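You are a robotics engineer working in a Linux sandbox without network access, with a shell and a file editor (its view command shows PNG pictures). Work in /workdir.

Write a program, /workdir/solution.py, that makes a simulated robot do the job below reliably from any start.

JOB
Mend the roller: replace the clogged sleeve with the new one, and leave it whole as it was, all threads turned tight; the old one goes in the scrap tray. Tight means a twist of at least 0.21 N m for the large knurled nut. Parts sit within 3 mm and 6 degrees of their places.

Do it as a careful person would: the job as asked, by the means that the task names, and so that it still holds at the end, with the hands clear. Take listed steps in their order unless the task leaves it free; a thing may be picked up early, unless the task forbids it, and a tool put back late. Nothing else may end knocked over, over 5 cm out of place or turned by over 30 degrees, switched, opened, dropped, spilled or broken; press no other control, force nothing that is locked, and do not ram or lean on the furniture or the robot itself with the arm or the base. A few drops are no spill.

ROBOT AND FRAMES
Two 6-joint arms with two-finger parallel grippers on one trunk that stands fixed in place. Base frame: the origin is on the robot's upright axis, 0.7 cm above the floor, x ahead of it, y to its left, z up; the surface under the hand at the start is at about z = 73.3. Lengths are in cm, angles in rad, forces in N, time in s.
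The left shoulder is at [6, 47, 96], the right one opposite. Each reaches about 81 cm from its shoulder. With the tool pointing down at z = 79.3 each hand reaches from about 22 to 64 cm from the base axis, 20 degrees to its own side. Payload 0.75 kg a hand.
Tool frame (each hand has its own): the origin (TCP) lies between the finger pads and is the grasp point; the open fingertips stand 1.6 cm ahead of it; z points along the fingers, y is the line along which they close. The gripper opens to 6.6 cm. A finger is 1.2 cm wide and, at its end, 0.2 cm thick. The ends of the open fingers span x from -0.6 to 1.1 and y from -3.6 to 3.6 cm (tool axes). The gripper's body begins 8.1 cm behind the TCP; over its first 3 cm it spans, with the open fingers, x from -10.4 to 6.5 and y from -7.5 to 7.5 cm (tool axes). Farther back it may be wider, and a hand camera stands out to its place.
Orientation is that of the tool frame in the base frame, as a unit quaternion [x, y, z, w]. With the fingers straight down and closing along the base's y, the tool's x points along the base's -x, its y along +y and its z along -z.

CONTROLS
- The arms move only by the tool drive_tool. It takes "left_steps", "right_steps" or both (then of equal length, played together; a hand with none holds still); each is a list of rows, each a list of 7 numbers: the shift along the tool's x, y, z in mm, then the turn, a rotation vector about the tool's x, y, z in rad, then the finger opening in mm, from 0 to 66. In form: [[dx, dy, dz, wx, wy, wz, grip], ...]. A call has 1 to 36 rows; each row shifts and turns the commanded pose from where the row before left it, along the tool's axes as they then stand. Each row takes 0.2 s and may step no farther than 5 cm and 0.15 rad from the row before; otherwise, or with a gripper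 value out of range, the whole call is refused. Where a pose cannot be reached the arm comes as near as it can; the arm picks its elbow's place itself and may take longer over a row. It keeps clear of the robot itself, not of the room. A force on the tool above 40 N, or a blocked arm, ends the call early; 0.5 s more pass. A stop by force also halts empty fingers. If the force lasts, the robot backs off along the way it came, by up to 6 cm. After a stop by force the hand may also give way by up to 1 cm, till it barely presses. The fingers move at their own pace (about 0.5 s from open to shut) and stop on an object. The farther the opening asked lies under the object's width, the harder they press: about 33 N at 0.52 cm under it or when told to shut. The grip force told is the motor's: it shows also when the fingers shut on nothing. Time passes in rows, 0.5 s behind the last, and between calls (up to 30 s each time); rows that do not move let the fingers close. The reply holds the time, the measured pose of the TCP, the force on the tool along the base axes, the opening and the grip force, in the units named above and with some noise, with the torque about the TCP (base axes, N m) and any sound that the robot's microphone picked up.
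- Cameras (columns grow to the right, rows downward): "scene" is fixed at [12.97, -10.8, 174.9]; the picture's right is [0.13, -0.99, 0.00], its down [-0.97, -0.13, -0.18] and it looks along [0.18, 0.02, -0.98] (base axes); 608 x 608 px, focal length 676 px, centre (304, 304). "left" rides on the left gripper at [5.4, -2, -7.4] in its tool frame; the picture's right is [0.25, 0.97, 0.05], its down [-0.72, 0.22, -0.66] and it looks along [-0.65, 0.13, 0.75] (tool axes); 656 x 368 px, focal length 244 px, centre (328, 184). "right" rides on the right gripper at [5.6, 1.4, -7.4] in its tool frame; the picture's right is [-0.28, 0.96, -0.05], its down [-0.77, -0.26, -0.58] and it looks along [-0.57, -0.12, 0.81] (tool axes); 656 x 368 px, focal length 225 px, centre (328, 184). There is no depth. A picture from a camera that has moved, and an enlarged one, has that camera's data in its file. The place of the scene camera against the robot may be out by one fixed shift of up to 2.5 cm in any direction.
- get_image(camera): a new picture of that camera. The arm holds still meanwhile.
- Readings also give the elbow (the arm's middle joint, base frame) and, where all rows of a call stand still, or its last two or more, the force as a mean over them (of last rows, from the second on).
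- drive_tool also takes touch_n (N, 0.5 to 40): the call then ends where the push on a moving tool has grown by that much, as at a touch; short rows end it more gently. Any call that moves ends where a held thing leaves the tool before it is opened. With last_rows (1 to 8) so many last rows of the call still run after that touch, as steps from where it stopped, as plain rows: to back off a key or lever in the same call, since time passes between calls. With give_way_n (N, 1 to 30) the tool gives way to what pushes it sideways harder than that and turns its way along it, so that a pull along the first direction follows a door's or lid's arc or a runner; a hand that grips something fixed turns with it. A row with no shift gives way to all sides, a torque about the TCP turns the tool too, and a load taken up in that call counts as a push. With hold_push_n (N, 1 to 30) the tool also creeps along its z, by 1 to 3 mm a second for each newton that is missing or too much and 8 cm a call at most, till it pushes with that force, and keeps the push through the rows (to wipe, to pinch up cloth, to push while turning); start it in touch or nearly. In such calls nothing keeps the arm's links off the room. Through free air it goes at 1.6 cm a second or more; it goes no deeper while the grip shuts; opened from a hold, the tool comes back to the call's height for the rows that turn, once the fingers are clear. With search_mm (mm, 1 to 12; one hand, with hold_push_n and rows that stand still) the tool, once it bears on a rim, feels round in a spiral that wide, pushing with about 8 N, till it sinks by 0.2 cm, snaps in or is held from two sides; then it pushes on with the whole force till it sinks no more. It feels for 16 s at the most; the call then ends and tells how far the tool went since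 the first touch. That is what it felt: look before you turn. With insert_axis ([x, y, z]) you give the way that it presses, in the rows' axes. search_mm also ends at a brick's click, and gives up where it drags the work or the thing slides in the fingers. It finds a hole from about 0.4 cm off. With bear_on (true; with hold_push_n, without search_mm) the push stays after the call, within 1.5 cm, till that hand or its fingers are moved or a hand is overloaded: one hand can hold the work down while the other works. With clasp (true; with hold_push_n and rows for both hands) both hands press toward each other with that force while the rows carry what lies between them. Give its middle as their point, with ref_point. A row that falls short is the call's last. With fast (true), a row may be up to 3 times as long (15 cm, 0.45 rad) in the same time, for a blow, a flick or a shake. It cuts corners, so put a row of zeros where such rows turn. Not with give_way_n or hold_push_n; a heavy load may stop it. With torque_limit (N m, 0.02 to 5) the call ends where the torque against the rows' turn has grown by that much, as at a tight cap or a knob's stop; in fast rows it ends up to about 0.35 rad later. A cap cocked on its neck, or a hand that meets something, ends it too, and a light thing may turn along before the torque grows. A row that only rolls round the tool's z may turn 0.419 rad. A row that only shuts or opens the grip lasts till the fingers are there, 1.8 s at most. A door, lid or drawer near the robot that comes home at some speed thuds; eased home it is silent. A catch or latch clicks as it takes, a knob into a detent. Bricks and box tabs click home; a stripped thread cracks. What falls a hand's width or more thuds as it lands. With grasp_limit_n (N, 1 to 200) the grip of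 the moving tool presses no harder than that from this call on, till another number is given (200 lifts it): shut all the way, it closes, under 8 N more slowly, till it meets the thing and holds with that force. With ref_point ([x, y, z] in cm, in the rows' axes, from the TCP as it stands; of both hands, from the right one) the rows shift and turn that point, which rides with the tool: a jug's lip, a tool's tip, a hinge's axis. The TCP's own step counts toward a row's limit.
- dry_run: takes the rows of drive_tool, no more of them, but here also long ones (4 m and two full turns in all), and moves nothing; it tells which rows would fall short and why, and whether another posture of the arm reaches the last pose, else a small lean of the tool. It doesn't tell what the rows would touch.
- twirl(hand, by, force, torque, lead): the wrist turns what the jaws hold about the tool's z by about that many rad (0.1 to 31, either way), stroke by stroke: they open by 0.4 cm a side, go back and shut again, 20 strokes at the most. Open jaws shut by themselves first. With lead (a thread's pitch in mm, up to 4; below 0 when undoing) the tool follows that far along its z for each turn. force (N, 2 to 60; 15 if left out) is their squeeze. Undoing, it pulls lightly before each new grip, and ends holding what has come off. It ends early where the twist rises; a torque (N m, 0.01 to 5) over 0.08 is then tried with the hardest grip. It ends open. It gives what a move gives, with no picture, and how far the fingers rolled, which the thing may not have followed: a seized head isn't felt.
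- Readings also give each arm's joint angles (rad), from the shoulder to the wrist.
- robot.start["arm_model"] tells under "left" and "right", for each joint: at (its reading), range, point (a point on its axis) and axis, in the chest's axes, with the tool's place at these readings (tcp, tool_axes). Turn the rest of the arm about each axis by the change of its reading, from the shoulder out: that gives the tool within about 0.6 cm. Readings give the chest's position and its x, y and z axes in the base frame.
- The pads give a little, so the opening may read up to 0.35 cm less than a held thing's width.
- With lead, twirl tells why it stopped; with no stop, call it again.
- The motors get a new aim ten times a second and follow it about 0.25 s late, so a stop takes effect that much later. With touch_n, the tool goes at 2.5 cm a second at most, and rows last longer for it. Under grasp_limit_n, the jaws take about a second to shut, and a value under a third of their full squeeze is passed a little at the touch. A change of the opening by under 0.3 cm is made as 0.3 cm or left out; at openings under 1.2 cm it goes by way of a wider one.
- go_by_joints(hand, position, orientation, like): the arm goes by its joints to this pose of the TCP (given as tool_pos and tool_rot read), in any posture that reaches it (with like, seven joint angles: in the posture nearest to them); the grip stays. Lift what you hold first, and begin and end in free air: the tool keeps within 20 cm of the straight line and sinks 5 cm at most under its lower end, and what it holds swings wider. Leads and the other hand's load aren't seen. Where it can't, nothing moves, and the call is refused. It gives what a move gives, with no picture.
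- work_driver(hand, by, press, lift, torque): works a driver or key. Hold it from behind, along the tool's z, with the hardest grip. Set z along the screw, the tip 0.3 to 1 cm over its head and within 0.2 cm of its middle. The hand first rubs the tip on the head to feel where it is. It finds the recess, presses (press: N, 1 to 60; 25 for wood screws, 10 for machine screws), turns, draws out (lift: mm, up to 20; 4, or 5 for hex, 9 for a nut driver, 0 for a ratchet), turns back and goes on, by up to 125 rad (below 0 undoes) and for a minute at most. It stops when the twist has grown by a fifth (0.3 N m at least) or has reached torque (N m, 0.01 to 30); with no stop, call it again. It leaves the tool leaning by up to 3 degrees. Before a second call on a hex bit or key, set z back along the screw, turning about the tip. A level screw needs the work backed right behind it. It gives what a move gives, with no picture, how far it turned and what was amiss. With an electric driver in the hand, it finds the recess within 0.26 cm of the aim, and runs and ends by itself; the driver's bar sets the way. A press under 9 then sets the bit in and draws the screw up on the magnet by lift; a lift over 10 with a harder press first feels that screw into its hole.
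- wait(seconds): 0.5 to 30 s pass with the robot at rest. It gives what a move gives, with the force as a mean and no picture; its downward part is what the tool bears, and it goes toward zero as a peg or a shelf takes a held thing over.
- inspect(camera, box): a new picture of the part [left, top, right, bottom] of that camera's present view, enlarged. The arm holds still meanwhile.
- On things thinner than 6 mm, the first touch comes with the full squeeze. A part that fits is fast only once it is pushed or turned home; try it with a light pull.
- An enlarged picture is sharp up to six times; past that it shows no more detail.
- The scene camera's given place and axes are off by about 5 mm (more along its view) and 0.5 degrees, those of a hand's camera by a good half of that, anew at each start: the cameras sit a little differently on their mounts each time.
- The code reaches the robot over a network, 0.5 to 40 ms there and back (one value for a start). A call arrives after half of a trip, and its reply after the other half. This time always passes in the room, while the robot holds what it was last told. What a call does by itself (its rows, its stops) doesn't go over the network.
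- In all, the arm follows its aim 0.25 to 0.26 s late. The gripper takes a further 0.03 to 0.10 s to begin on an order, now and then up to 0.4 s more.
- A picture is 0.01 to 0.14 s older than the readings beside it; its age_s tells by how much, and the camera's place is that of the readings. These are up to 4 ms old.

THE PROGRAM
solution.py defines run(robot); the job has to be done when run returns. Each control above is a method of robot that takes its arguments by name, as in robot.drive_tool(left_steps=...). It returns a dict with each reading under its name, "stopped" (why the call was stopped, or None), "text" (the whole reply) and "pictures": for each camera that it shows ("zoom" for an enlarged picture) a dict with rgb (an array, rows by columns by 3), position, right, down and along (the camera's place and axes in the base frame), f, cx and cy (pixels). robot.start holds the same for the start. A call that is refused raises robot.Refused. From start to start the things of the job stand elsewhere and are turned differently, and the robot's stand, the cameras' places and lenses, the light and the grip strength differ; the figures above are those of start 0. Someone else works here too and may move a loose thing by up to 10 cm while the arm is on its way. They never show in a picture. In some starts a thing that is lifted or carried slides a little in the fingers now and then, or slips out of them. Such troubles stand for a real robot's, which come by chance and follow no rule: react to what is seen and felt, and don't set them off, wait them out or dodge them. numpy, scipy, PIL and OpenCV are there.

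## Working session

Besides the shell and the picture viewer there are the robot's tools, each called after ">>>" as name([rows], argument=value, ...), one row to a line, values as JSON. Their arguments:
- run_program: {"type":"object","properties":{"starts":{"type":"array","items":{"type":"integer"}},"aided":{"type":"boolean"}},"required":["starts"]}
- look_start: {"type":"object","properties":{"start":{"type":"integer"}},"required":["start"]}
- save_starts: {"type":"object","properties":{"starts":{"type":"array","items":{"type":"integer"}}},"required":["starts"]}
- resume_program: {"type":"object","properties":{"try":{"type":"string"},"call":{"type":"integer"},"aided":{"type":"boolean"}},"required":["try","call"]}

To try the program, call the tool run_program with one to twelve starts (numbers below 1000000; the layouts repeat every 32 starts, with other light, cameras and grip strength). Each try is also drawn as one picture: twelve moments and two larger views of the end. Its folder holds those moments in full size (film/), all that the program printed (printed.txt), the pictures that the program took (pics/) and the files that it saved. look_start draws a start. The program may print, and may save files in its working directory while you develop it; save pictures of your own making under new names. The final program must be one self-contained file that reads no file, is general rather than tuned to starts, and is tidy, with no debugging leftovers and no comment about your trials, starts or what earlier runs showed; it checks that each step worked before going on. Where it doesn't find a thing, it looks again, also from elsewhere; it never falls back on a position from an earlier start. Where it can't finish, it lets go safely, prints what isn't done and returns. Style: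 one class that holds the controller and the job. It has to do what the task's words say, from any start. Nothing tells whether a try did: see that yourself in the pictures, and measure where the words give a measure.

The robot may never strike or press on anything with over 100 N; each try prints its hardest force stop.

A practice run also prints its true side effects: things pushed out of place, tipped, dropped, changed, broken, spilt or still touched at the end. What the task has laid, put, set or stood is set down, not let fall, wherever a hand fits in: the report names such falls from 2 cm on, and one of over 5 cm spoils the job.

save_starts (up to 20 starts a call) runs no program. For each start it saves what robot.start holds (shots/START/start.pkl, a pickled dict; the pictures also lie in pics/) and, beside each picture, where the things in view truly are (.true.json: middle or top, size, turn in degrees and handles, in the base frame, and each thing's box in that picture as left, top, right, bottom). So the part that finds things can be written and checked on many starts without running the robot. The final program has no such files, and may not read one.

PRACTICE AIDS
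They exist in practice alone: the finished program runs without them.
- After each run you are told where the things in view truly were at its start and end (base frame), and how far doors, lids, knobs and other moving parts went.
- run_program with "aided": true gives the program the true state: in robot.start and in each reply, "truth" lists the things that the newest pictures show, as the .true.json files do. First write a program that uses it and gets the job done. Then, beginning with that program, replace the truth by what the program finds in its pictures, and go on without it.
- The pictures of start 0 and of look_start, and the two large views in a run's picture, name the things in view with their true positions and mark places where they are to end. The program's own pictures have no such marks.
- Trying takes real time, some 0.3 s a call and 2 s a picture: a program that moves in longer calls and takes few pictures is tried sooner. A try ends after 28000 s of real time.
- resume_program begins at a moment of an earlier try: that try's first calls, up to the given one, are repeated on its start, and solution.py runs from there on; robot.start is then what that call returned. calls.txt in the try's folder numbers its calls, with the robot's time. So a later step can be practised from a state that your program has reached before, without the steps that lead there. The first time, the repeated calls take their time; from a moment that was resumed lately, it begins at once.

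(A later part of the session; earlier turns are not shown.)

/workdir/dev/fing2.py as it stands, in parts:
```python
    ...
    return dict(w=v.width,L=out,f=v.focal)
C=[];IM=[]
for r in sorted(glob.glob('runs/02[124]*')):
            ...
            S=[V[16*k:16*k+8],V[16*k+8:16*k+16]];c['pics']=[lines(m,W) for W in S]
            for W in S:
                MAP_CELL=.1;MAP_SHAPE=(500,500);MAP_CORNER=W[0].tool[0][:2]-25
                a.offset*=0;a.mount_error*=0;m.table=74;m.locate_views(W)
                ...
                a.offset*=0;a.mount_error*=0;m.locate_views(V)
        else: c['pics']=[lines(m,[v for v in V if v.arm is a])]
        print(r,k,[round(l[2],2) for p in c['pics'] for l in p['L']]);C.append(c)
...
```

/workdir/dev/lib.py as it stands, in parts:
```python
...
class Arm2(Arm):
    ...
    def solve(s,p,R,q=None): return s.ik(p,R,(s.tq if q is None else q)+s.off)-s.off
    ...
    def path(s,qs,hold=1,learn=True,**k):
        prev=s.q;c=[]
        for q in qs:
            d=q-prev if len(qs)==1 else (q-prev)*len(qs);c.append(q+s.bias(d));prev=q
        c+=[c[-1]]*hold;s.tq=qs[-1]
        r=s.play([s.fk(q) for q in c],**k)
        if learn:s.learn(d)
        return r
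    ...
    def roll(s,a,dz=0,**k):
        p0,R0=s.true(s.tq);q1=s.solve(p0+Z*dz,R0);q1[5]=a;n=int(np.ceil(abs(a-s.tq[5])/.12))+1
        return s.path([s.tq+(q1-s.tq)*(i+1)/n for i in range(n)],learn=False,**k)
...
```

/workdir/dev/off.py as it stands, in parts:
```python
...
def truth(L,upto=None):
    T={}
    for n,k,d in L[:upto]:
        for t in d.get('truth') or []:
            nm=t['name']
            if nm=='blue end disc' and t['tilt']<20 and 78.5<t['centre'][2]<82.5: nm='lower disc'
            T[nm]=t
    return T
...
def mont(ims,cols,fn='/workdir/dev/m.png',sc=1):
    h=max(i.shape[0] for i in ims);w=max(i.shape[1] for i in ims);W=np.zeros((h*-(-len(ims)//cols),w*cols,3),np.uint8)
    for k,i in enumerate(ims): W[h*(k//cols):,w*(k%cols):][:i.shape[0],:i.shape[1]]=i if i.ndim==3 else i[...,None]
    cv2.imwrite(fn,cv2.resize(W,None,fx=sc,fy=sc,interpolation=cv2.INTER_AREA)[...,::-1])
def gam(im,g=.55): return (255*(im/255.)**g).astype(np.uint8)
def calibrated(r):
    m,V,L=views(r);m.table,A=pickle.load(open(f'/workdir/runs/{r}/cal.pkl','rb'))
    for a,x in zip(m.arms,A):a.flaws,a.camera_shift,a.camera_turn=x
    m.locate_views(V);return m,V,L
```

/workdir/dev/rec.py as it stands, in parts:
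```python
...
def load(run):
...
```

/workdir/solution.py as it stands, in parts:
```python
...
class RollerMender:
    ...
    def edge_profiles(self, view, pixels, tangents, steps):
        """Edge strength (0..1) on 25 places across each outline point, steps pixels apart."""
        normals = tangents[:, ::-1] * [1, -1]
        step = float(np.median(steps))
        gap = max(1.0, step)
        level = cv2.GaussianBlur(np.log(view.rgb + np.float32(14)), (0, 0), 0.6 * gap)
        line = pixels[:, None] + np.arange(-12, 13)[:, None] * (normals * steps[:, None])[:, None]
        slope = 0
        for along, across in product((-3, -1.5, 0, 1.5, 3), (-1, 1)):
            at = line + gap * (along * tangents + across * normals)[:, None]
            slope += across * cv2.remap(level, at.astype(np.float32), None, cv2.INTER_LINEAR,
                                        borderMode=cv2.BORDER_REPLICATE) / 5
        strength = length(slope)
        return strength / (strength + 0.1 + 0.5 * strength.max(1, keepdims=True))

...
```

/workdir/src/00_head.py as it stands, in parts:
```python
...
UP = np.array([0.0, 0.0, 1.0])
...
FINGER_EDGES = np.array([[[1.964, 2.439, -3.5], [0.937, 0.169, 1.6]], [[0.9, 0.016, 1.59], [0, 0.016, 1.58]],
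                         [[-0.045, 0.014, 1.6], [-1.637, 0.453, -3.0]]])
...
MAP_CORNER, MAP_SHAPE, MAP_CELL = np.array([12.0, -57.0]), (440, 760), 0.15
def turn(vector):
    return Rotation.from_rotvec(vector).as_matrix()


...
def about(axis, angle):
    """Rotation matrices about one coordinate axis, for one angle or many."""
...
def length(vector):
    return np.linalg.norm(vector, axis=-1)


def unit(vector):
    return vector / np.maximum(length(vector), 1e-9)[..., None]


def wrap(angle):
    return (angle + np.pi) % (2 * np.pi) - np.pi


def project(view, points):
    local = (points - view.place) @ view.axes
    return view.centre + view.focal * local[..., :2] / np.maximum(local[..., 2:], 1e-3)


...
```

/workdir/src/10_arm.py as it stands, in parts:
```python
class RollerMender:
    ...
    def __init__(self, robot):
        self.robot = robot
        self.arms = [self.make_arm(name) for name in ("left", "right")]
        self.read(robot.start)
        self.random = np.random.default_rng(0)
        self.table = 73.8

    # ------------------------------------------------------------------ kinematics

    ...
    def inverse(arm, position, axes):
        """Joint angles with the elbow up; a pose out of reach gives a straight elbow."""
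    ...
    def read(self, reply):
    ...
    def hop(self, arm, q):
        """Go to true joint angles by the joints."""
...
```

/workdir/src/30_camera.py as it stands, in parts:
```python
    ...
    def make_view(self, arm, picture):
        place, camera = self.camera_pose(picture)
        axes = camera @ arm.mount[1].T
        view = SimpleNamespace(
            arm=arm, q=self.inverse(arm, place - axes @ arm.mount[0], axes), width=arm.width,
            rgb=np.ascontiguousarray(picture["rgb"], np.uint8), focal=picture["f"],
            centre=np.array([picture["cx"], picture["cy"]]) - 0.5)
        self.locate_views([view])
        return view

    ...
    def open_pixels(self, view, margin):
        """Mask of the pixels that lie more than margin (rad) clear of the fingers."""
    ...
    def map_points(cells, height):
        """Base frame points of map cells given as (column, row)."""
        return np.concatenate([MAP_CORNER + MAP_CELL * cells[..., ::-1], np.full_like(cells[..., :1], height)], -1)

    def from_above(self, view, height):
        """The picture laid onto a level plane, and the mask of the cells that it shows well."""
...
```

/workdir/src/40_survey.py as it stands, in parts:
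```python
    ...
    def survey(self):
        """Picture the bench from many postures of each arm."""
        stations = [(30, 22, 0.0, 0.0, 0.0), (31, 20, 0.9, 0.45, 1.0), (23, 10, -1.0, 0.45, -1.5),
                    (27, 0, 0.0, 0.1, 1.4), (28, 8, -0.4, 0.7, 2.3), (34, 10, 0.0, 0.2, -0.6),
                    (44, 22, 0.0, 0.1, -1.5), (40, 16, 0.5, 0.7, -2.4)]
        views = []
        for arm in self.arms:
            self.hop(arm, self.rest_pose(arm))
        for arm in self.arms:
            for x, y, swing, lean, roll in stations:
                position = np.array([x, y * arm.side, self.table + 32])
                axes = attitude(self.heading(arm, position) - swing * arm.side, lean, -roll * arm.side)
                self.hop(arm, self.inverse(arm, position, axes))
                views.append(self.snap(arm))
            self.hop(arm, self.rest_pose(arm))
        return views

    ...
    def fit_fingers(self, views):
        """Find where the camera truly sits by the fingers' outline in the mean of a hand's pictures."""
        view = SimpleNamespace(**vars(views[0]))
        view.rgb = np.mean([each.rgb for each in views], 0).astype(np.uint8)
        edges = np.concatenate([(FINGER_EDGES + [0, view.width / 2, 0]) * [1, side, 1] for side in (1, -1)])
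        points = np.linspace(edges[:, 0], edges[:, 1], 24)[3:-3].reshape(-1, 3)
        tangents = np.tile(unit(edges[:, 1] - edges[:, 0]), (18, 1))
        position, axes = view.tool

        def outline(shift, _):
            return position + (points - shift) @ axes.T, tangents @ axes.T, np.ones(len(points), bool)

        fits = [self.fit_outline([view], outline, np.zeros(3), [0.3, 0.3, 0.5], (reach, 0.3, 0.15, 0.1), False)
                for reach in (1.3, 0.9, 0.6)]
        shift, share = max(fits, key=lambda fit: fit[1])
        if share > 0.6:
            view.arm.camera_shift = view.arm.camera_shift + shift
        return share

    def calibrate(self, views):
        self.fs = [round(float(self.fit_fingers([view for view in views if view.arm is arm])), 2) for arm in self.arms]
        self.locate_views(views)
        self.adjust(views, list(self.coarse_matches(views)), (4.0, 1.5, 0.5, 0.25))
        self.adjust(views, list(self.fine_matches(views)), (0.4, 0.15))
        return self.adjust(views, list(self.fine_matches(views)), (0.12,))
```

View /workdir/dev/m.png

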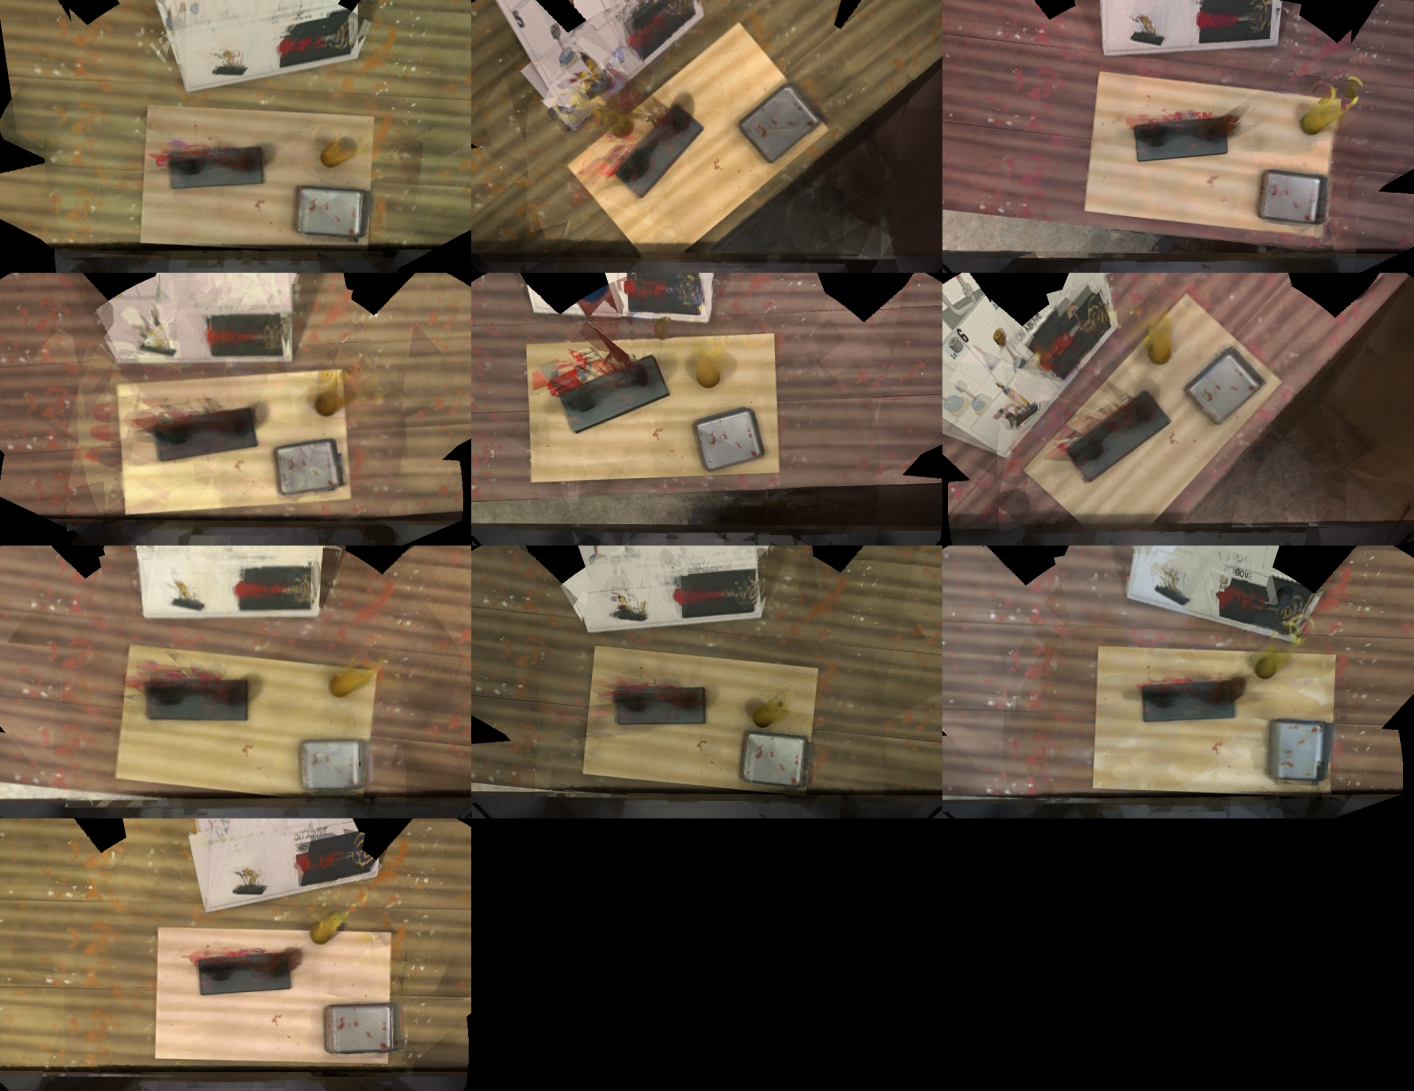

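```bash
cd /workdir && cp -r src /tmp/src_old && python - <<'E'
import sys;sys.path.insert(0,'dev');from ed import sub
sub('00','''BOARD_THICKNESS = 0.9
''','''BOARD_THICKNESS = 0.9
# Round things at their usual size: profile as (radius, height), radius of the bore, height of the seat.
TUBE = [(2.55, 0), (2.7, 0.15), (2.7, 9.85), (2.55, 10)]
ROUND = {
    "axle": ([(0.4, 0), (0.4, 14.2), (0.3, 14.3)], 0, 6.2),
    "lower disc": ([(2.2, 0), (2.2, 1), (1.8, 1), (1.8, 1.8), (1.5, 2.2)], 0, 4.0),
    "old sleeve": (TUBE, 1.9, 5.0),
    "new sleeve": (TUBE, 1.9, 5.0),
    "disc": ([(1.5, 0), (1.8, 0.4), (1.8, 1.2), (2.2, 1.2), (2.2, 2.2)], 0.46, 13.8),
    "bush": ([(1.1, 0), (1.1, 1.2)], 0.46, 16.0),
    "nut": ([(0.8, 0), (0.8, 0.8), (1.5, 0.8), (1.5, 2)], 0.4, 17.2),
    "cap": ([(0.9, 0), (0.9, 1.5), (0.55, 1.9)], 0, 19.6)}
# Hues as log(red / green) and log(blue / green).
HUES = {"old sleeve": (0.68, -0.42), "new sleeve": (0.23, -1.05), "disc": (-0.45, 0.45), "nut": (0.4, -0.85),
        "bush": (0.05, -0.1), "cap": (0.0, 0.0), "tray": (0.0, 0.0)}
''')
sub('00','''

class RollerMender:''','''

def make_body(name, foot, scale=1.0, axes=None):
    """A thing's pose and shape: a profile turned about its z axis, or straight edges."""
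    body = SimpleNamespace(name=name, foot=np.array(foot, float), size=np.full(3, scale), profile=None,
                           axes=np.eye(3) if axes is None else axes)
    if name in ROUND:
        body.profile, body.bore = np.array(ROUND[name][0], float), ROUND[name][1]
    elif name in FLAT:
        (back, front), side, height = FLAT[name]
        corners = np.array([[back, -side, height], [front, -side, height], [front, side, height], [back, side, height]])
        body.edges = np.stack([corners, np.roll(corners, 1, 0)], 1)
    return body


def extent(body):
    """Radius and height."""
    return body.size[2] * (np.zeros(2) if body.profile is None else body.profile.max(0))


def middle(body):
    return body.foot + body.axes[:, 2] * extent(body)[1] / 2


def outline(body, eye):
    """Points and tangents of a body's edges and of its silhouette as seen from the eye."""
    if body.profile is None:
        edges, points, tangents = body.edges, [], []
    else:
        eye = (eye - body.foot) @ body.axes / body.size
        edges, points, tangents = [], [], []
        bores = [(body.bore, height) for height in body.profile[[0, -1], 1] if body.bore]
        for radius, height in [*body.profile, *bores]:
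            ring = about(2, np.linspace(0, 2 * np.pi, int(16 + 16 * radius), endpoint=False))
            points.append(radius * ring[..., 0] + height * UP)
            tangents.append(ring[..., 1])
        for (radius, height), (next_radius, next_height) in zip(body.profile, body.profile[1:]):
            at_eye = radius + (next_radius - radius) * (eye[2] - height) / max(next_height - height, 1e-3)
            if next_height - height > 0.3 and abs(at_eye) < length(eye[:2]):
                grazing = np.arctan2(eye[1], eye[0]) + np.array([-1, 1]) * np.arccos(at_eye / length(eye[:2]))
                edges += [(radius * way + height * UP, next_radius * way + next_height * UP)
                          for way in about(2, grazing)[..., 0]]
    for first, last in edges:
        points.append(np.linspace(first, last, int(min(9 + 3 * length(last - first), 36)))[2:-2])
        tangents.append(np.tile(unit(last - first), (len(points[-1]), 1)))
    return body.foot + (np.vstack(points) * body.size) @ body.axes.T, np.vstack(tangents) @ body.axes.T


def hides(body, points, eye):
    """Which of the points a round body hides from the eye."""
    points, eye = ((each - body.foot) @ body.axes / body.size for each in (points, eye))
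    radius, height = body.profile.max(0)
    ways = unit(eye - points)
    nearest = np.sum((height / 2 * UP - points) * ways, 1)
    steps = (nearest[:, None] + np.hypot(radius, height / 2) * np.linspace(-1, 1, 41)).clip(0.12, None)
    probes = points[:, None] + steps[..., None] * ways[:, None]
    off_axis = length(probes[..., :2])
    wall = np.interp(probes[..., 2], body.profile[:, 1], body.profile[:, 0], left=0, right=0)
    return np.any((off_axis > body.bore) & (off_axis < wall - 0.01) & (steps < length(eye - points)[:, None]), 1)


class RollerMender:''')
sub('00','''# Hues as''','''# Oblong things: span along their x, half width, height of the rim.
FLAT = {"plate": ((-4.0, 19.5), 4.5, 0.6), "tray": ((-7.5, 7.5), 5.8, 2.3)}
# Hues as''') if 0 else None
E
grep -n "class RollerMender" src/*.py
```

```text
src/10_arm.py:1:class RollerMender:Traceback (most recent call last):
  File "<stdin>", line 19, in <module>
  File "/workdir/dev/ed.py", line 4, in sub
    s=open(f).read();assert s.count(a)==1,(f,a[:80],s.count(a));open(f,'w').write(s.replace(a,b))
                            ^^^^^^^^^^^^^
AssertionError: ('/workdir/src/00_head.py', '\n\nclass RollerMender:', 0)
```

```bash
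cd /workdir && python - <<'E'
import sys;sys.path.insert(0,'dev');from ed import sub
sub('00','''# Hues as''','''# Oblong things: span along their x, half width, height of the rim.
FLAT = {"plate": ((-4.0, 19.5), 4.5, 0.6), "tray": ((-7.5, 7.5), 5.8, 2.3)}
# Hues as''')
s=open('src/40_survey.py').read();i=s.index('        edges = np.concatenate([(FINGER_EDGES');j=s.index('    def calibrate')
s=s[:i]+'''        position, axes = view.tool
        tries = []
        for reach in (1.3, 0.9, 0.6):
            fingers = make_body("fingers", position, axes=axes)
            fingers.edges = np.vstack([(FINGER_EDGES + [0, view.width / 2, 0]) * [1, side, 1] for side in (1, -1)])
            tries.append((self.fit([view], [fingers], (reach, 0.3, 0.15, 0.15), shift=0.4), fingers.foot))
        merit, seen_at = max(tries, key=lambda each: each[0])
        view.arm.camera_shift = view.arm.camera_shift + (position - seen_at) @ axes
        return merit

'''+s[j:]
s=s.replace('''                self.hop(arm, self.inverse(arm, position, axes))
''','''                self.hop(arm, self.inverse(arm, position, axes))
                self.read(self.robot.wait(seconds=0.5))
''')
open('src/40_survey.py','w').write(s)
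sub('10','''        self.table = 73.8
''','''        self.table = 73.8
        self.things = {}
''')
sub('30','''            centre=np.array([picture["cx"], picture["cy"]]) - 0.5)
''','''            centre=np.array([picture["cx"], picture["cy"]]) - 0.5, blurred={})
''')
sub('40','''        view.rgb = np.mean([each.rgb for each in views], 0).astype(np.uint8)
''','''        view.rgb, view.blurred = np.mean([each.rgb for each in views], 0).astype(np.uint8), {}
''')
E
cat > src/05_shapes.py <<'E'
def make_body(name, foot, scale=1.0, axes=None):
    """A thing's pose and shape: a profile turned about its z axis, or straight edges."""
    body = SimpleNamespace(name=name, foot=np.array(foot, float), size=np.full(3, scale), profile=None,
                           axes=np.eye(3) if axes is None else axes)
    if name in ROUND:
        body.profile, body.bore = np.array(ROUND[name][0], float), ROUND[name][1]
    elif name in FLAT:
        (back, front), side, height = FLAT[name]
        corners = np.array([[back, -side, height], [front, -side, height], [front, side, height], [back, side, height]])
        body.edges = np.stack([corners, np.roll(corners, 1, 0)], 1)
    return body


def extent(body):
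    """Radius and height of a round body."""
    return body.size[2] * (np.zeros(2) if body.profile is None else body.profile.max(0))


def middle(body):
    return body.foot + body.axes[:, 2] * extent(body)[1] / 2


def outline(body, eye):
    """Points and tangents of a body's edges and of its silhouette as seen from the eye."""
    points, tangents = [], []
    if body.profile is None:
        edges = body.edges
    else:
        edges, eye = [], (eye - body.foot) @ body.axes / body.size
        for radius, height in [*body.profile, *((body.bore, end) for end in body.profile[[0, -1], 1] if body.bore)]:
            ring = about(2, np.linspace(0, 2 * np.pi, int(16 + 16 * radius), endpoint=False))
            points.append(radius * ring[..., 0] + height * UP)
            tangents.append(ring[..., 1])
        for (radius, height), (next_radius, next_height) in zip(body.profile, body.profile[1:]):
            at_eye = radius + (next_radius - radius) * (eye[2] - height) / max(next_height - height, 1e-3)
            if next_height - height > 0.3 and abs(at_eye) < length(eye[:2]):
                grazing = np.arctan2(eye[1], eye[0]) + np.array([-1, 1]) * np.arccos(at_eye / length(eye[:2]))
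                edges += [(radius * way + height * UP, next_radius * way + next_height * UP)
                          for way in about(2, grazing)[..., 0]]
    for first, last in edges:
        points.append(np.linspace(first, last, int(min(9 + 3 * length(last - first), 36)))[2:-2])
        tangents.append(np.tile(unit(last - first), (len(points[-1]), 1)))
    return body.foot + (np.vstack(points) * body.size) @ body.axes.T, np.vstack(tangents) @ body.axes.T


def hides(body, points, eye):
    """Which of the points a round body hides from the eye."""
    points, eye = ((each - body.foot) @ body.axes / body.size for each in (points, eye))
    radius, height = body.profile.max(0)
    ways = unit(eye - points)
    nearest = np.sum((height / 2 * UP - points) * ways, 1)
    steps = (nearest[:, None] + np.hypot(radius, height / 2) * np.linspace(-1, 1, 31)).clip(0.12, None)
    probes = points[:, None] + steps[..., None] * ways[:, None]
    off_axis = np.hypot(probes[..., 0], probes[..., 1])
    wall = np.interp(probes[..., 2], body.profile[:, 1], body.profile[:, 0], left=0, right=0)
    return np.any((off_axis > body.bore) & (off_axis < wall - 0.01) & (steps < length(eye - points)[:, None]), 1)


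E
cat > src/35_edges.py <<'E'
    # ------------------------------------------------------------------ fitting outlines to pictures

    @staticmethod
    def edge_profiles(view, pixels, tangents, steps):
        """Edge strength (0..1) on 25 places across each outline point, steps pixels apart."""
        normals = tangents[:, ::-1] * [1, -1]
        gap = max(1, round(np.median(steps)))
        if gap not in view.blurred:
            view.blurred[gap] = cv2.GaussianBlur(np.log(view.rgb + np.float32(14)), (0, 0), 0.6 * gap)
        line = pixels[:, None] + np.arange(-12, 13)[:, None] * (normals * steps[:, None])[:, None]
        slope = 0
        for along, across in product((-3, -1.5, 0, 1.5, 3), (-1, 1)):
            at = line + gap * (along * tangents + across * normals)[:, None]
            slope += across * cv2.remap(view.blurred[gap], at.astype(np.float32), None, cv2.INTER_LINEAR,
                                        borderMode=cv2.BORDER_REPLICATE) / 5
        strength = length(slope)
        return strength / (strength + 0.1 + 0.5 * strength.max(1, keepdims=True))

    def outline_in_sight(self, view, bodies):
        """The part of the bodies' outline that the picture shows, and whether they are covered."""
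        points, tangents = map(np.vstack, zip(*(outline(body, view.place) for body in bodies)))
        pixels = project(view, points)
        seen = np.all((pixels > 3) & (pixels < np.array(view.rgb.shape[1::-1]) - 4), 1)
        if bodies[0].name != "fingers":
            seen[seen] = self.open_pixels(view, 0.02)[tuple(pixels[seen].astype(int).T[::-1])] > 0
            for body in {**self.things, **{body.name: body for body in bodies}}.values():
                if body.profile is not None:
                    seen[seen] = ~hides(body, points[seen], view.place)
        return points[seen], tangents[seen]

    def outline_samples(self, view, bodies, spread, reach):
        """Edge profiles across the visible outline, and how each freedom shifts the outline along them."""
        points, tangents = self.outline_in_sight(view, bodies)
        if not len(points):
            return np.zeros((0, 25)), np.zeros((0, 8))
        pixels, spokes = project(view, points), points - middle(bodies[0])
        tangents = unit(project(view, points + 0.01 * tangents) - pixels)
        steps = np.maximum(reach * view.focal / ((points - view.place) @ view.axes[:, 2]) / 12, 0.3)
        motions = [*np.eye(3), *np.cross(np.eye(3)[:, None], spokes), spokes,
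                   (spokes @ bodies[0].axes * [1, -1, 0]) @ bodies[0].axes.T]
        moved = np.array([project(view, points + 1e-3 * motion) - pixels for motion in motions]) / 1e-3
        slopes = np.sum(moved * tangents[:, ::-1] * [1, -1], -1).T * spread / steps[:, None]
        return self.edge_profiles(view, pixels, tangents, steps), slopes

    def best_step(self, profiles, slopes, moved):
        """The change of the freedoms that brings the outline onto the strongest edges, and its merit."""
        rows = np.arange(len(profiles))
        merit = np.pad(profiles - profiles.mean(1, keepdims=True), ((0, 0), (1, 1)))
        few = rows[::1 + len(rows) // 500]
        shape = np.linalg.cholesky(np.linalg.inv(slopes.T @ slopes / (16 * len(rows)) + np.eye(8)))
        best = np.zeros(8)
        for width in (1.0, 0.6, 0.3, 0.15):
            tried = np.vstack([best, best + width * self.random.normal(size=(800, 8)) @ shape.T])
            places = np.rint(tried @ slopes[few].T + 13).astype(int).clip(0, 26)
            best = tried[np.argmax(merit[few, places].mean(1) - 0.003 * length(moved + tried) ** 2)]
        before, centre, after = profiles[:, :-2], profiles[:, 1:-1], profiles[:, 2:]
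        peaks = np.arange(-11, 12) + 0.5 * (before - after) / np.minimum(before + after - 2 * centre, -1e-6)
        peaks[(centre <= before) | (centre < after) | (centre < 0.3)] = 99
        for _ in range(6):
            nearest = np.abs(peaks - (slopes @ best)[:, None]).argmin(1)
            miss = peaks[rows, nearest] - slopes @ best
            weighted = slopes.T * centre[rows, nearest] * np.clip(1 - (miss / 3) ** 2, 0, 1) ** 2
            best = best + np.linalg.solve(weighted @ slopes + 2 * np.eye(8), weighted @ miss - 2 * (moved + best))
        return best, merit[rows, np.rint(slopes @ best + 13).astype(int).clip(0, 26)].sum() / (len(rows) + 15)

    def fit(self, views, bodies, reaches, shift, tilt=0.0, yaw=0.0, scale=0.0, stretch=0.0):
        """Move the bodies as one, by about the given amounts at most, till their outline lies on edges.

        The reaches are the widths of the search, from wide to narrow. Returns how well the outline fits.
        """
        spread = np.r_[np.broadcast_to(shift, 3), tilt, tilt, yaw, scale, stretch]
        moved, merit = np.zeros(8), 0.0
        for reach in reaches:
            profiles, slopes = map(np.vstack, zip(*(self.outline_samples(view, bodies, spread, reach) for view in views)))
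            if len(profiles) < 15:
                return 0.0
            step, merit = self.best_step(profiles, slopes, moved)
            moved, step, pivot = moved + step, step * spread, middle(bodies[0])
            for body in bodies:
                body.foot = pivot + step[:3] + (1 + step[6]) * turn(step[3:6]) @ (body.foot - pivot)
                body.axes = turn(step[3:6]) @ body.axes
                body.size = body.size * (1 + step[6] + step[7] * np.array([1, -1, 0]))
        return merit

E
cat > src/45_find.py <<'E'

    # ------------------------------------------------------------------ finding things

    def likeness(self, views, name, height):
        """Map of how much the pictures show a thing's hue at a height."""
        total, count = np.zeros(MAP_SHAPE, np.float32), np.full(MAP_SHAPE, 0.5, np.float32)
        for view in views:
            picture, shown = self.from_above(view, height)
            level = np.log(picture + np.float32(6))
            total += shown * np.exp(-(length(level[..., ::2] - level[..., 1:2] - HUES[name]) / 0.35) ** 2)
            count += shown
        return total / count

    def blobs(self, likeness, radius, count):
        """The spots on the board's level where a map stands out most against its surroundings."""
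        inner, outer = (cv2.blur(likeness, (int(width * radius / MAP_CELL),) * 2) for width in (1.7, 3.2))
        contrast = inner - 0.8 * outer
        for _ in range(count):
            cell = cv2.minMaxLoc(contrast)[3]
            cv2.circle(contrast, cell, int((1 + radius) / MAP_CELL), -1, -1)
            yield self.map_points(np.array(cell, float), self.board)

    def best_guess(self, views, guesses, reaches, **freedom):
        """Fit each guess, a list of bodies, roughly, and the better ones finely. Returns merit and bodies."""
        guesses = sorted(guesses, key=lambda bodies: -self.fit(views, bodies, reaches[:1], **freedom))[:3]
        return max(((self.fit(views, bodies, reaches, **freedom), bodies) for bodies in guesses),
                   key=lambda each: each[0])

    def find_roller(self, views):
        likeness = self.likeness(views, "disc", self.board + 16) + self.likeness(views, "old sleeve", self.board + 9)
        names = ["axle", "lower disc", "old sleeve", "disc", "bush", "nut", "cap"]
        guesses = [[make_body(name, spot + ROUND[name][2] * UP) for name in names] for spot in self.blobs(likeness, 2.4, 3)]
        merit, bodies = self.best_guess(views, guesses, (1.5, 0.8, 0.5), shift=0.6, scale=0.04)
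        axle = bodies[0]
        base = axle.foot - ROUND["axle"][2] * axle.size * UP
        guesses = [[make_body("plate", base, axle.size[2], about(2, yaw))] for yaw in np.arange(0, 6.2, 0.2)]
        merit2, plate = self.best_guess(views, guesses, (2.5, 1.0, 0.5), shift=0.1, yaw=0.1)
        return merit, merit2, bodies + plate

    def find_tray(self, views):
        spots = self.blobs(self.likeness(views, "tray", self.board + 1), 6.0, 5)
        guesses = [[make_body("tray", spot, axes=about(2, yaw))] for spot, yaw in product(spots, np.arange(0, 3.1, 0.39))]
        return self.best_guess(views, guesses, (2.5, 1.2, 0.7), shift=(1, 1, 0.2), yaw=0.2, scale=0.04, stretch=0.04)

    def find_sleeve(self, views, name):
        likeness = sum(self.likeness(views, name, self.board + height) for height in (3, 8))
        guesses = [[make_body(name, spot)] for spot in self.blobs(likeness, 2.7, 3)]
        return self.best_guess(views, guesses, (2.0, 0.8, 0.5), shift=(1, 1, 0.3), scale=0.04)
E
cat > dev/t2.py <<'E'
exec(open('dev/off.py').read())
for r in sys.argv[1:]:
    m,V,L=calibrated(r.split('/')[-1]);V=V[:16];T=truth(L);c=lambda n:np.array(T[n]['centre']);m.board=m.table+.9;t=time.time()
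    a,b,B=m.find_roller(V);m.things={x.name:x for x in B};d=c('paint roller frame')-c('clogged sleeve');t1=time.time()
    o='%s rol %.2f %.2f %s s%.3f yaw%.1f'%(r[9:],a,b,middle(m.things['nut'])-c('large knurled nut'),B[0].size[2]-T['paint roller frame']['size'][2]/20.5,np.degrees(wrap(np.arctan2(*B[-1].axes[1::-1,0])-np.arctan2(d[1],d[0]))))
    a,(s,)=m.find_sleeve(V,'new sleeve');o+=' | new %.2f %s'%(a,middle(s)-c('new sleeve'));t2=time.time()
    a,(s,)=m.find_tray(V);o+=' | tray %.2f %s %s'%(a,(s.foot-c('scrap tray'))[:2],s.size[:2]*[15,11.6]-T['scrap tray']['size'][:2])
    print(o,'%.0f %.0f %.0f'%(t1-t,t2-t1,time.time()-t2),flush=True)
E
export OMP_NUM_THREADS=1 OPENBLAS_NUM_THREADS=1; ls -d runs/02[12]* | xargs -P2 -n5 python dev/t2.py
```

```text
start0 rol 0.13 0.12 [ 0.44 -0.34 -0.2 ] s-0.011 yaw-0.3 | new 0.14 [ 0.42 -0.57 -0.06] | tray 0.14 [-1.06  0.81] [-1.68  1.82] 6 3 3
start24 rol 0.11 0.14 [0.47 0.05 0.21] s-0.015 yaw0.3 | new 0.14 [0.48 0.21 0.26] | tray 0.22 [ 0.51 -0.07] [-0.02 -0.11] 6 3 3
start26 rol 0.12 0.14 [-0.33  0.34  0.02] s-0.038 yaw0.2 | new 0.14 [-0.19  0.14  0.24] | tray 0.15 [-1.06  0.13] [-1.79  0.82] 6 3 3
start1 rol 0.14 0.15 [ 0.14 -0.34 -0.3 ] s-0.015 yaw-0.3 | new 0.14 [ 0.23 -0.27 -0.14] | tray 0.18 [-0.04 -0.61] [-0.04 -0.04] 5 3 4
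start29 rol 0.15 0.15 [ 0.65 -0.5   0.09] s-0.018 yaw0.1 | new 0.17 [ 0.51 -0.5   0.19] | tray 0.21 [ 0.38 -0.41] [-0.08 -0.31] 6 3 3
start12 rol 0.15 0.14 [-0.24 -0.18 -0.03] s-0.010 yaw-0.2 | new 0.16 [-0.24 -0.52 -0.32] | tray 0.22 [-0.52 -0.41] [0.08 0.01] 6 3 3
start4 rol 0.15 0.11 [-0.1   0.25 -0.05] s-0.015 yaw-0.1 | new 0.18 [0.09 0.29 0.01] | tray 0.24 [ 0.08 -0.14] [-0.05 -0.07] 5 2 3
start15 rol 0.12 0.14 [ 0.76 -0.22 -0.23] s-0.029 yaw-0.1 | new 0.15 [ 0.65 -0.42 -0.01] | tray 0.19 [ 0.61 -0.4 ] [ 0.   -0.17] 6 3 3
start9 rol 0.15 0.15 [-0.47 -0.04 -0.3 ] s-0.011 yaw0.2 | new 0.16 [-0.46 -0.04 -0.1 ] | tray 0.17 [-2.93  1.57] [-0.57  1.09] 6 3 2
start16 rol 0.14 0.13 [ 0.14 -0.14 -0.02] s0.003 yaw-0.3 | new 0.20 [ 0.1  -0.34 -0.09] | tray 0.26 [-0.13 -0.28] [ 0.01 -0.02] 5 3 3
```

```bash
cd /workdir && python - <<'E'
import sys;sys.path.insert(0,'dev');from ed import sub
sub('35','''cv2.GaussianBlur(np.log(view.rgb + np.float32(14)), (0, 0), 0.6 * gap)''','''cv2.GaussianBlur(view.rgb + np.float32(14), (0, 0), 0.6 * gap)''')
sub('35','''        slope = 0
        for along, across in product((-3, -1.5, 0, 1.5, 3), (-1, 1)):
            at = line + gap * (along * tangents + across * normals)[:, None]
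            slope += across * cv2.remap(view.blurred[gap], at.astype(np.float32), None, cv2.INTER_LINEAR,
                                        borderMode=cv2.BORDER_REPLICATE) / 5
        strength = length(slope)
        return strength / (strength + 0.1 + 0.5 * strength.max(1, keepdims=True))
''','''        one, other = (sum(cv2.remap(view.blurred[gap], np.float32(line + gap * (along * tangents + side * normals)[:, None]),
                                    None, cv2.INTER_LINEAR, borderMode=cv2.BORDER_REPLICATE)
                          for along in (-3, -1.5, 0, 1.5, 3)) for side in (-0.8, 0.8))
        strength = length((one - other) / one.mean(1, keepdims=True))
        return strength / (0.08 + 0.5 * strength + 0.5 * strength.max(1, keepdims=True))
''')
f='/tmp/src_old/35_edges.py'
sub(f,'np.log(view.rgb + np.float32(14))','view.rgb + np.float32(14)');sub(f,'strength = length(slope)','strength = length(slope)/70')
E
sed 's#/workdir/src/#/tmp/src_old/#' dev/off.py > /tmp/off_old.py; sed -i "1s#dev/off.py#/tmp/off_old.py#" dev/fing2.py; export OMP_NUM_THREADS=1 OPENBLAS_NUM_THREADS=1; (python dev/fing2.py >/dev/null; python dev/fing3.py | tail -16 | head -7) & ls -d runs/02[12]* | xargs -P1 -n5 python dev/t2.py; wait
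```

```text
start0 rol 0.20 0.20 [ 0.45 -0.35 -0.21] s-0.002 yaw-0.3 | new 0.23 [ 0.44 -0.57 -0.12] | tray 0.23 [-0.76  0.76] [-2.3  1.9] 6 2 3
[[ 1.964  2.439 -3.5  ]
 [ 0.937  0.169  1.6  ]
 [-0.457  0.016  1.572]
 [-1.638  0.453 -3.   ]
 [ 1.438  0.016  1.6  ]
 [-0.045  0.014  1.6  ]] [0.033 0.021 0.034 0.02  1.039 0.003 0.035 0.008 1.135 0.027 0.035 0.006] [0.411 1.414 5.38 ]
[ 0.043 -0.019  0.027  0.     0.    -0.   ] [0.202 0.198 0.337 0.003 0.002 0.003]
start1 rol 0.23 0.21 [ 0.15 -0.35 -0.31] s-0.008 yaw-0.3 | new 0.24 [ 0.22 -0.28 -0.18] | tray 0.26 [-0.64  0.11] [-1.91 -0.  ] 6 2 3
start12 rol 0.23 0.22 [-0.22 -0.18 -0.03] s-0.005 yaw-0.3 | new 0.27 [-0.24 -0.53 -0.33] | tray 0.37 [-0.54 -0.4 ] [0.07 0.06] 6 3 3
start15 rol 0.20 0.20 [ 0.78 -0.23 -0.24] s-0.016 yaw-0.2 | new 0.26 [ 0.65 -0.42 -0.08] | tray 0.32 [ 0.16 -0.44] [ 0.02 -1.01] 6 3 3
start16 rol 0.23 0.19 [ 0.14 -0.15 -0.02] s0.002 yaw-0.2 | new 0.34 [ 0.1  -0.34 -0.09] | tray 0.43 [-0.14 -0.29] [ 0.01 -0.  ] 5 3 3
start24 rol 0.18 0.22 [0.42 0.06 0.15] s-0.016 yaw0.3 | new 0.26 [0.48 0.2  0.21] | tray 0.38 [ 0.49 -0.06] [-0.03 -0.1 ] 6 3 3
start26 rol 0.20 0.22 [-0.32  0.33  0.01] s-0.022 yaw0.3 | new 0.25 [-0.18  0.15  0.18] | tray 0.23 [-1.    0.06] [-0.06 -0.08] 5 3 3
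start29 rol 0.23 0.23 [ 0.65 -0.51  0.06] s-0.014 yaw0.0 | new 0.29 [ 0.51 -0.49  0.16] | tray 0.37 [ 0.38 -0.41] [-0.09 -0.32] 6 3 3
start4 rol 0.24 0.18 [-0.11  0.25 -0.06] s-0.010 yaw0.6 | new 0.30 [ 0.09  0.3  -0.03] | tray 0.40 [ 0.06 -0.1 ] [-0.   -0.08] 6 3 3
start9 rol 0.24 0.24 [-0.47 -0.04 -0.3 ] s-0.006 yaw0.1 | new 0.28 [-0.46 -0.04 -0.12] | tray 0.29 [-0.22  1.09] [-2.65  0.98] 6 3 4Traceback (most recent call last):
  File "/workdir/dev/fing2.py", line 30, in <module>
    a.offset*=0;a.mount_error*=0;m.table=74;m.locate_views(W)
    ^^^^^^^^
AttributeError: 'types.SimpleNamespace' object has no attribute 'offset'
```

```bash
cd /workdir && python - <<'E'
s=open('dev/fing2.py').read();i=s.index('            for W in S:\n');j=s.index('        else: c[')
open('dev/fing2.py','w').write((s[:i]+"            c['sets']=OLD[len(C)]['sets']\n"+s[j:]).replace('C=[];IM=[]',"C=[];IM=[];OLD=pickle.load(open('dev/fing.pkl','rb'))"))
E
cat >> dev/off.py <<'E'
def draw(m,v,bodies,size=300,g=.7,crop=True,pad=1.25):
    P=m.outline_in_sight(v,bodies)[0]
    if len(P)<10:return None
    p=project(v,P);c=(p.min(0)+p.max(0))/2;k=size/(np.ptp(p,axis=0).max()*pad+10)
    M=np.array([[k,0,size/2-k*c[0]],[0,k,size/2-k*c[1]]]);im=cv2.warpAffine(gam(v.rgb,g),M,(size,size),flags=cv2.INTER_CUBIC)
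    for x,y in np.rint(p*k+M[:,2]).astype(int):im[y,x]=(0,255,0)
    return im
E
cat > dev/t1.py <<'E'
exec(open('dev/off.py').read())
ims=[]
for r in ('022_start26','021_start0'):
    m,V,L=calibrated(r);m.board=m.table+.9;a,B=m.find_tray(V);I=[(i,draw(m,v,B,240)) for i,v in enumerate(V)];print([i for i,x in I if x is not None]);ims+=[x for i,x in I if x is not None][-12:]
mont(ims,6)
E
export OMP_NUM_THREADS=1 OPENBLAS_NUM_THREADS=1; (python dev/fing2.py >/dev/null; python dev/fing3.py | tail -16 | head -7) & python dev/t1.py; wait
```

```text
[0, 1, 2, 3, 4, 5, 6, 7, 8, 9, 11, 12, 14, 15]
[1, 2, 3, 4, 5, 6, 7, 8, 9, 10, 11, 12, 14, 15]
[[ 1.979  2.433 -3.5  ]
 [ 0.958  0.164  1.6  ]
 [ 0.233  0.002  1.56 ]
 [-1.499  0.388 -3.   ]
 [ 1.994  0.002  1.6  ]
 [-0.069  0.024  1.6  ]] [0.04  0.025 0.041 0.024 1.111 0.003 0.046 0.012 1.495 0.042 0.043 0.007] [0.586 1.955 6.569]
[ 0.04  -0.028  0.037  0.    -0.001 -0.   ] [0.205 0.204 0.354 0.005 0.003 0.003]
```

View /workdir/dev/m.png

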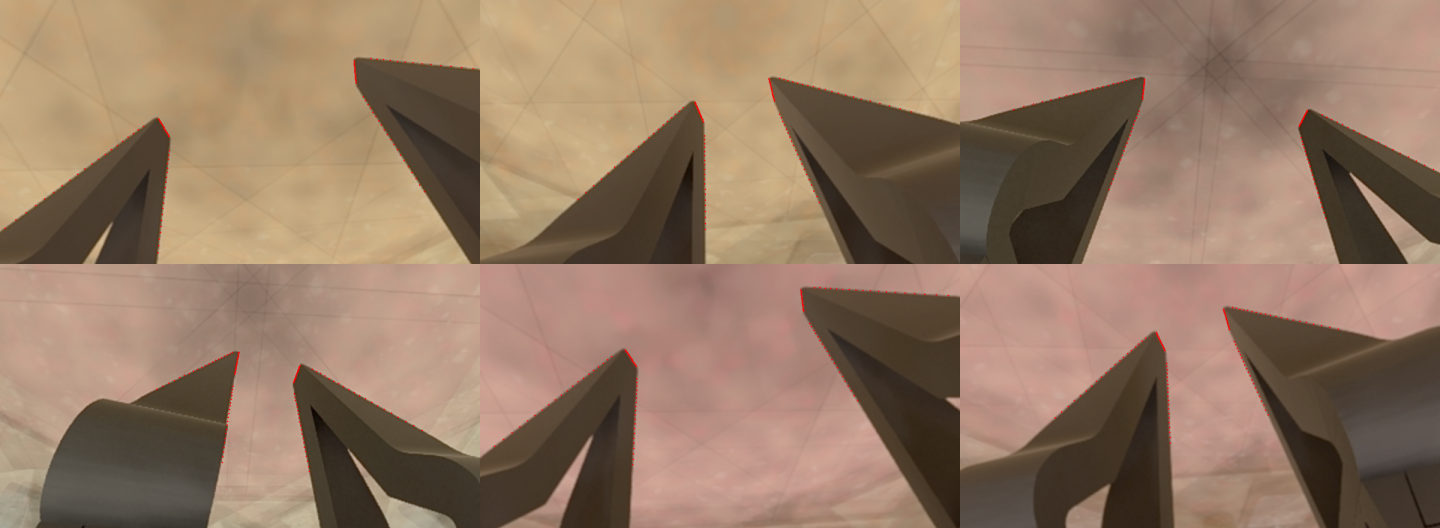

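```bash
cd /workdir && python - <<'E'
import sys;sys.path.insert(0,'dev');from ed import sub
sub('00','''[[[1.964, 2.439, -3.5], [0.937, 0.169, 1.6]], [[0.9, 0.016, 1.59], [0, 0.016, 1.58]],
                         [[-0.045, 0.014, 1.6], [-1.637, 0.453, -3.0]]]''','''[[[1.98, 2.433, -3.5], [0.958, 0.164, 1.6]], [[0.9, 0, 1.575], [0, 0, 1.555]],
                         [[-0.069, 0.024, 1.6], [-1.5, 0.388, -3.0]]]''')
E
python dev/t1.py
```

```text
[0, 1, 2, 3, 4, 5, 6, 7, 8, 9, 11, 12, 14, 15]
[0, 1, 2, 3, 4, 5, 6, 7, 8, 9, 10, 11, 12, 14, 15]
```

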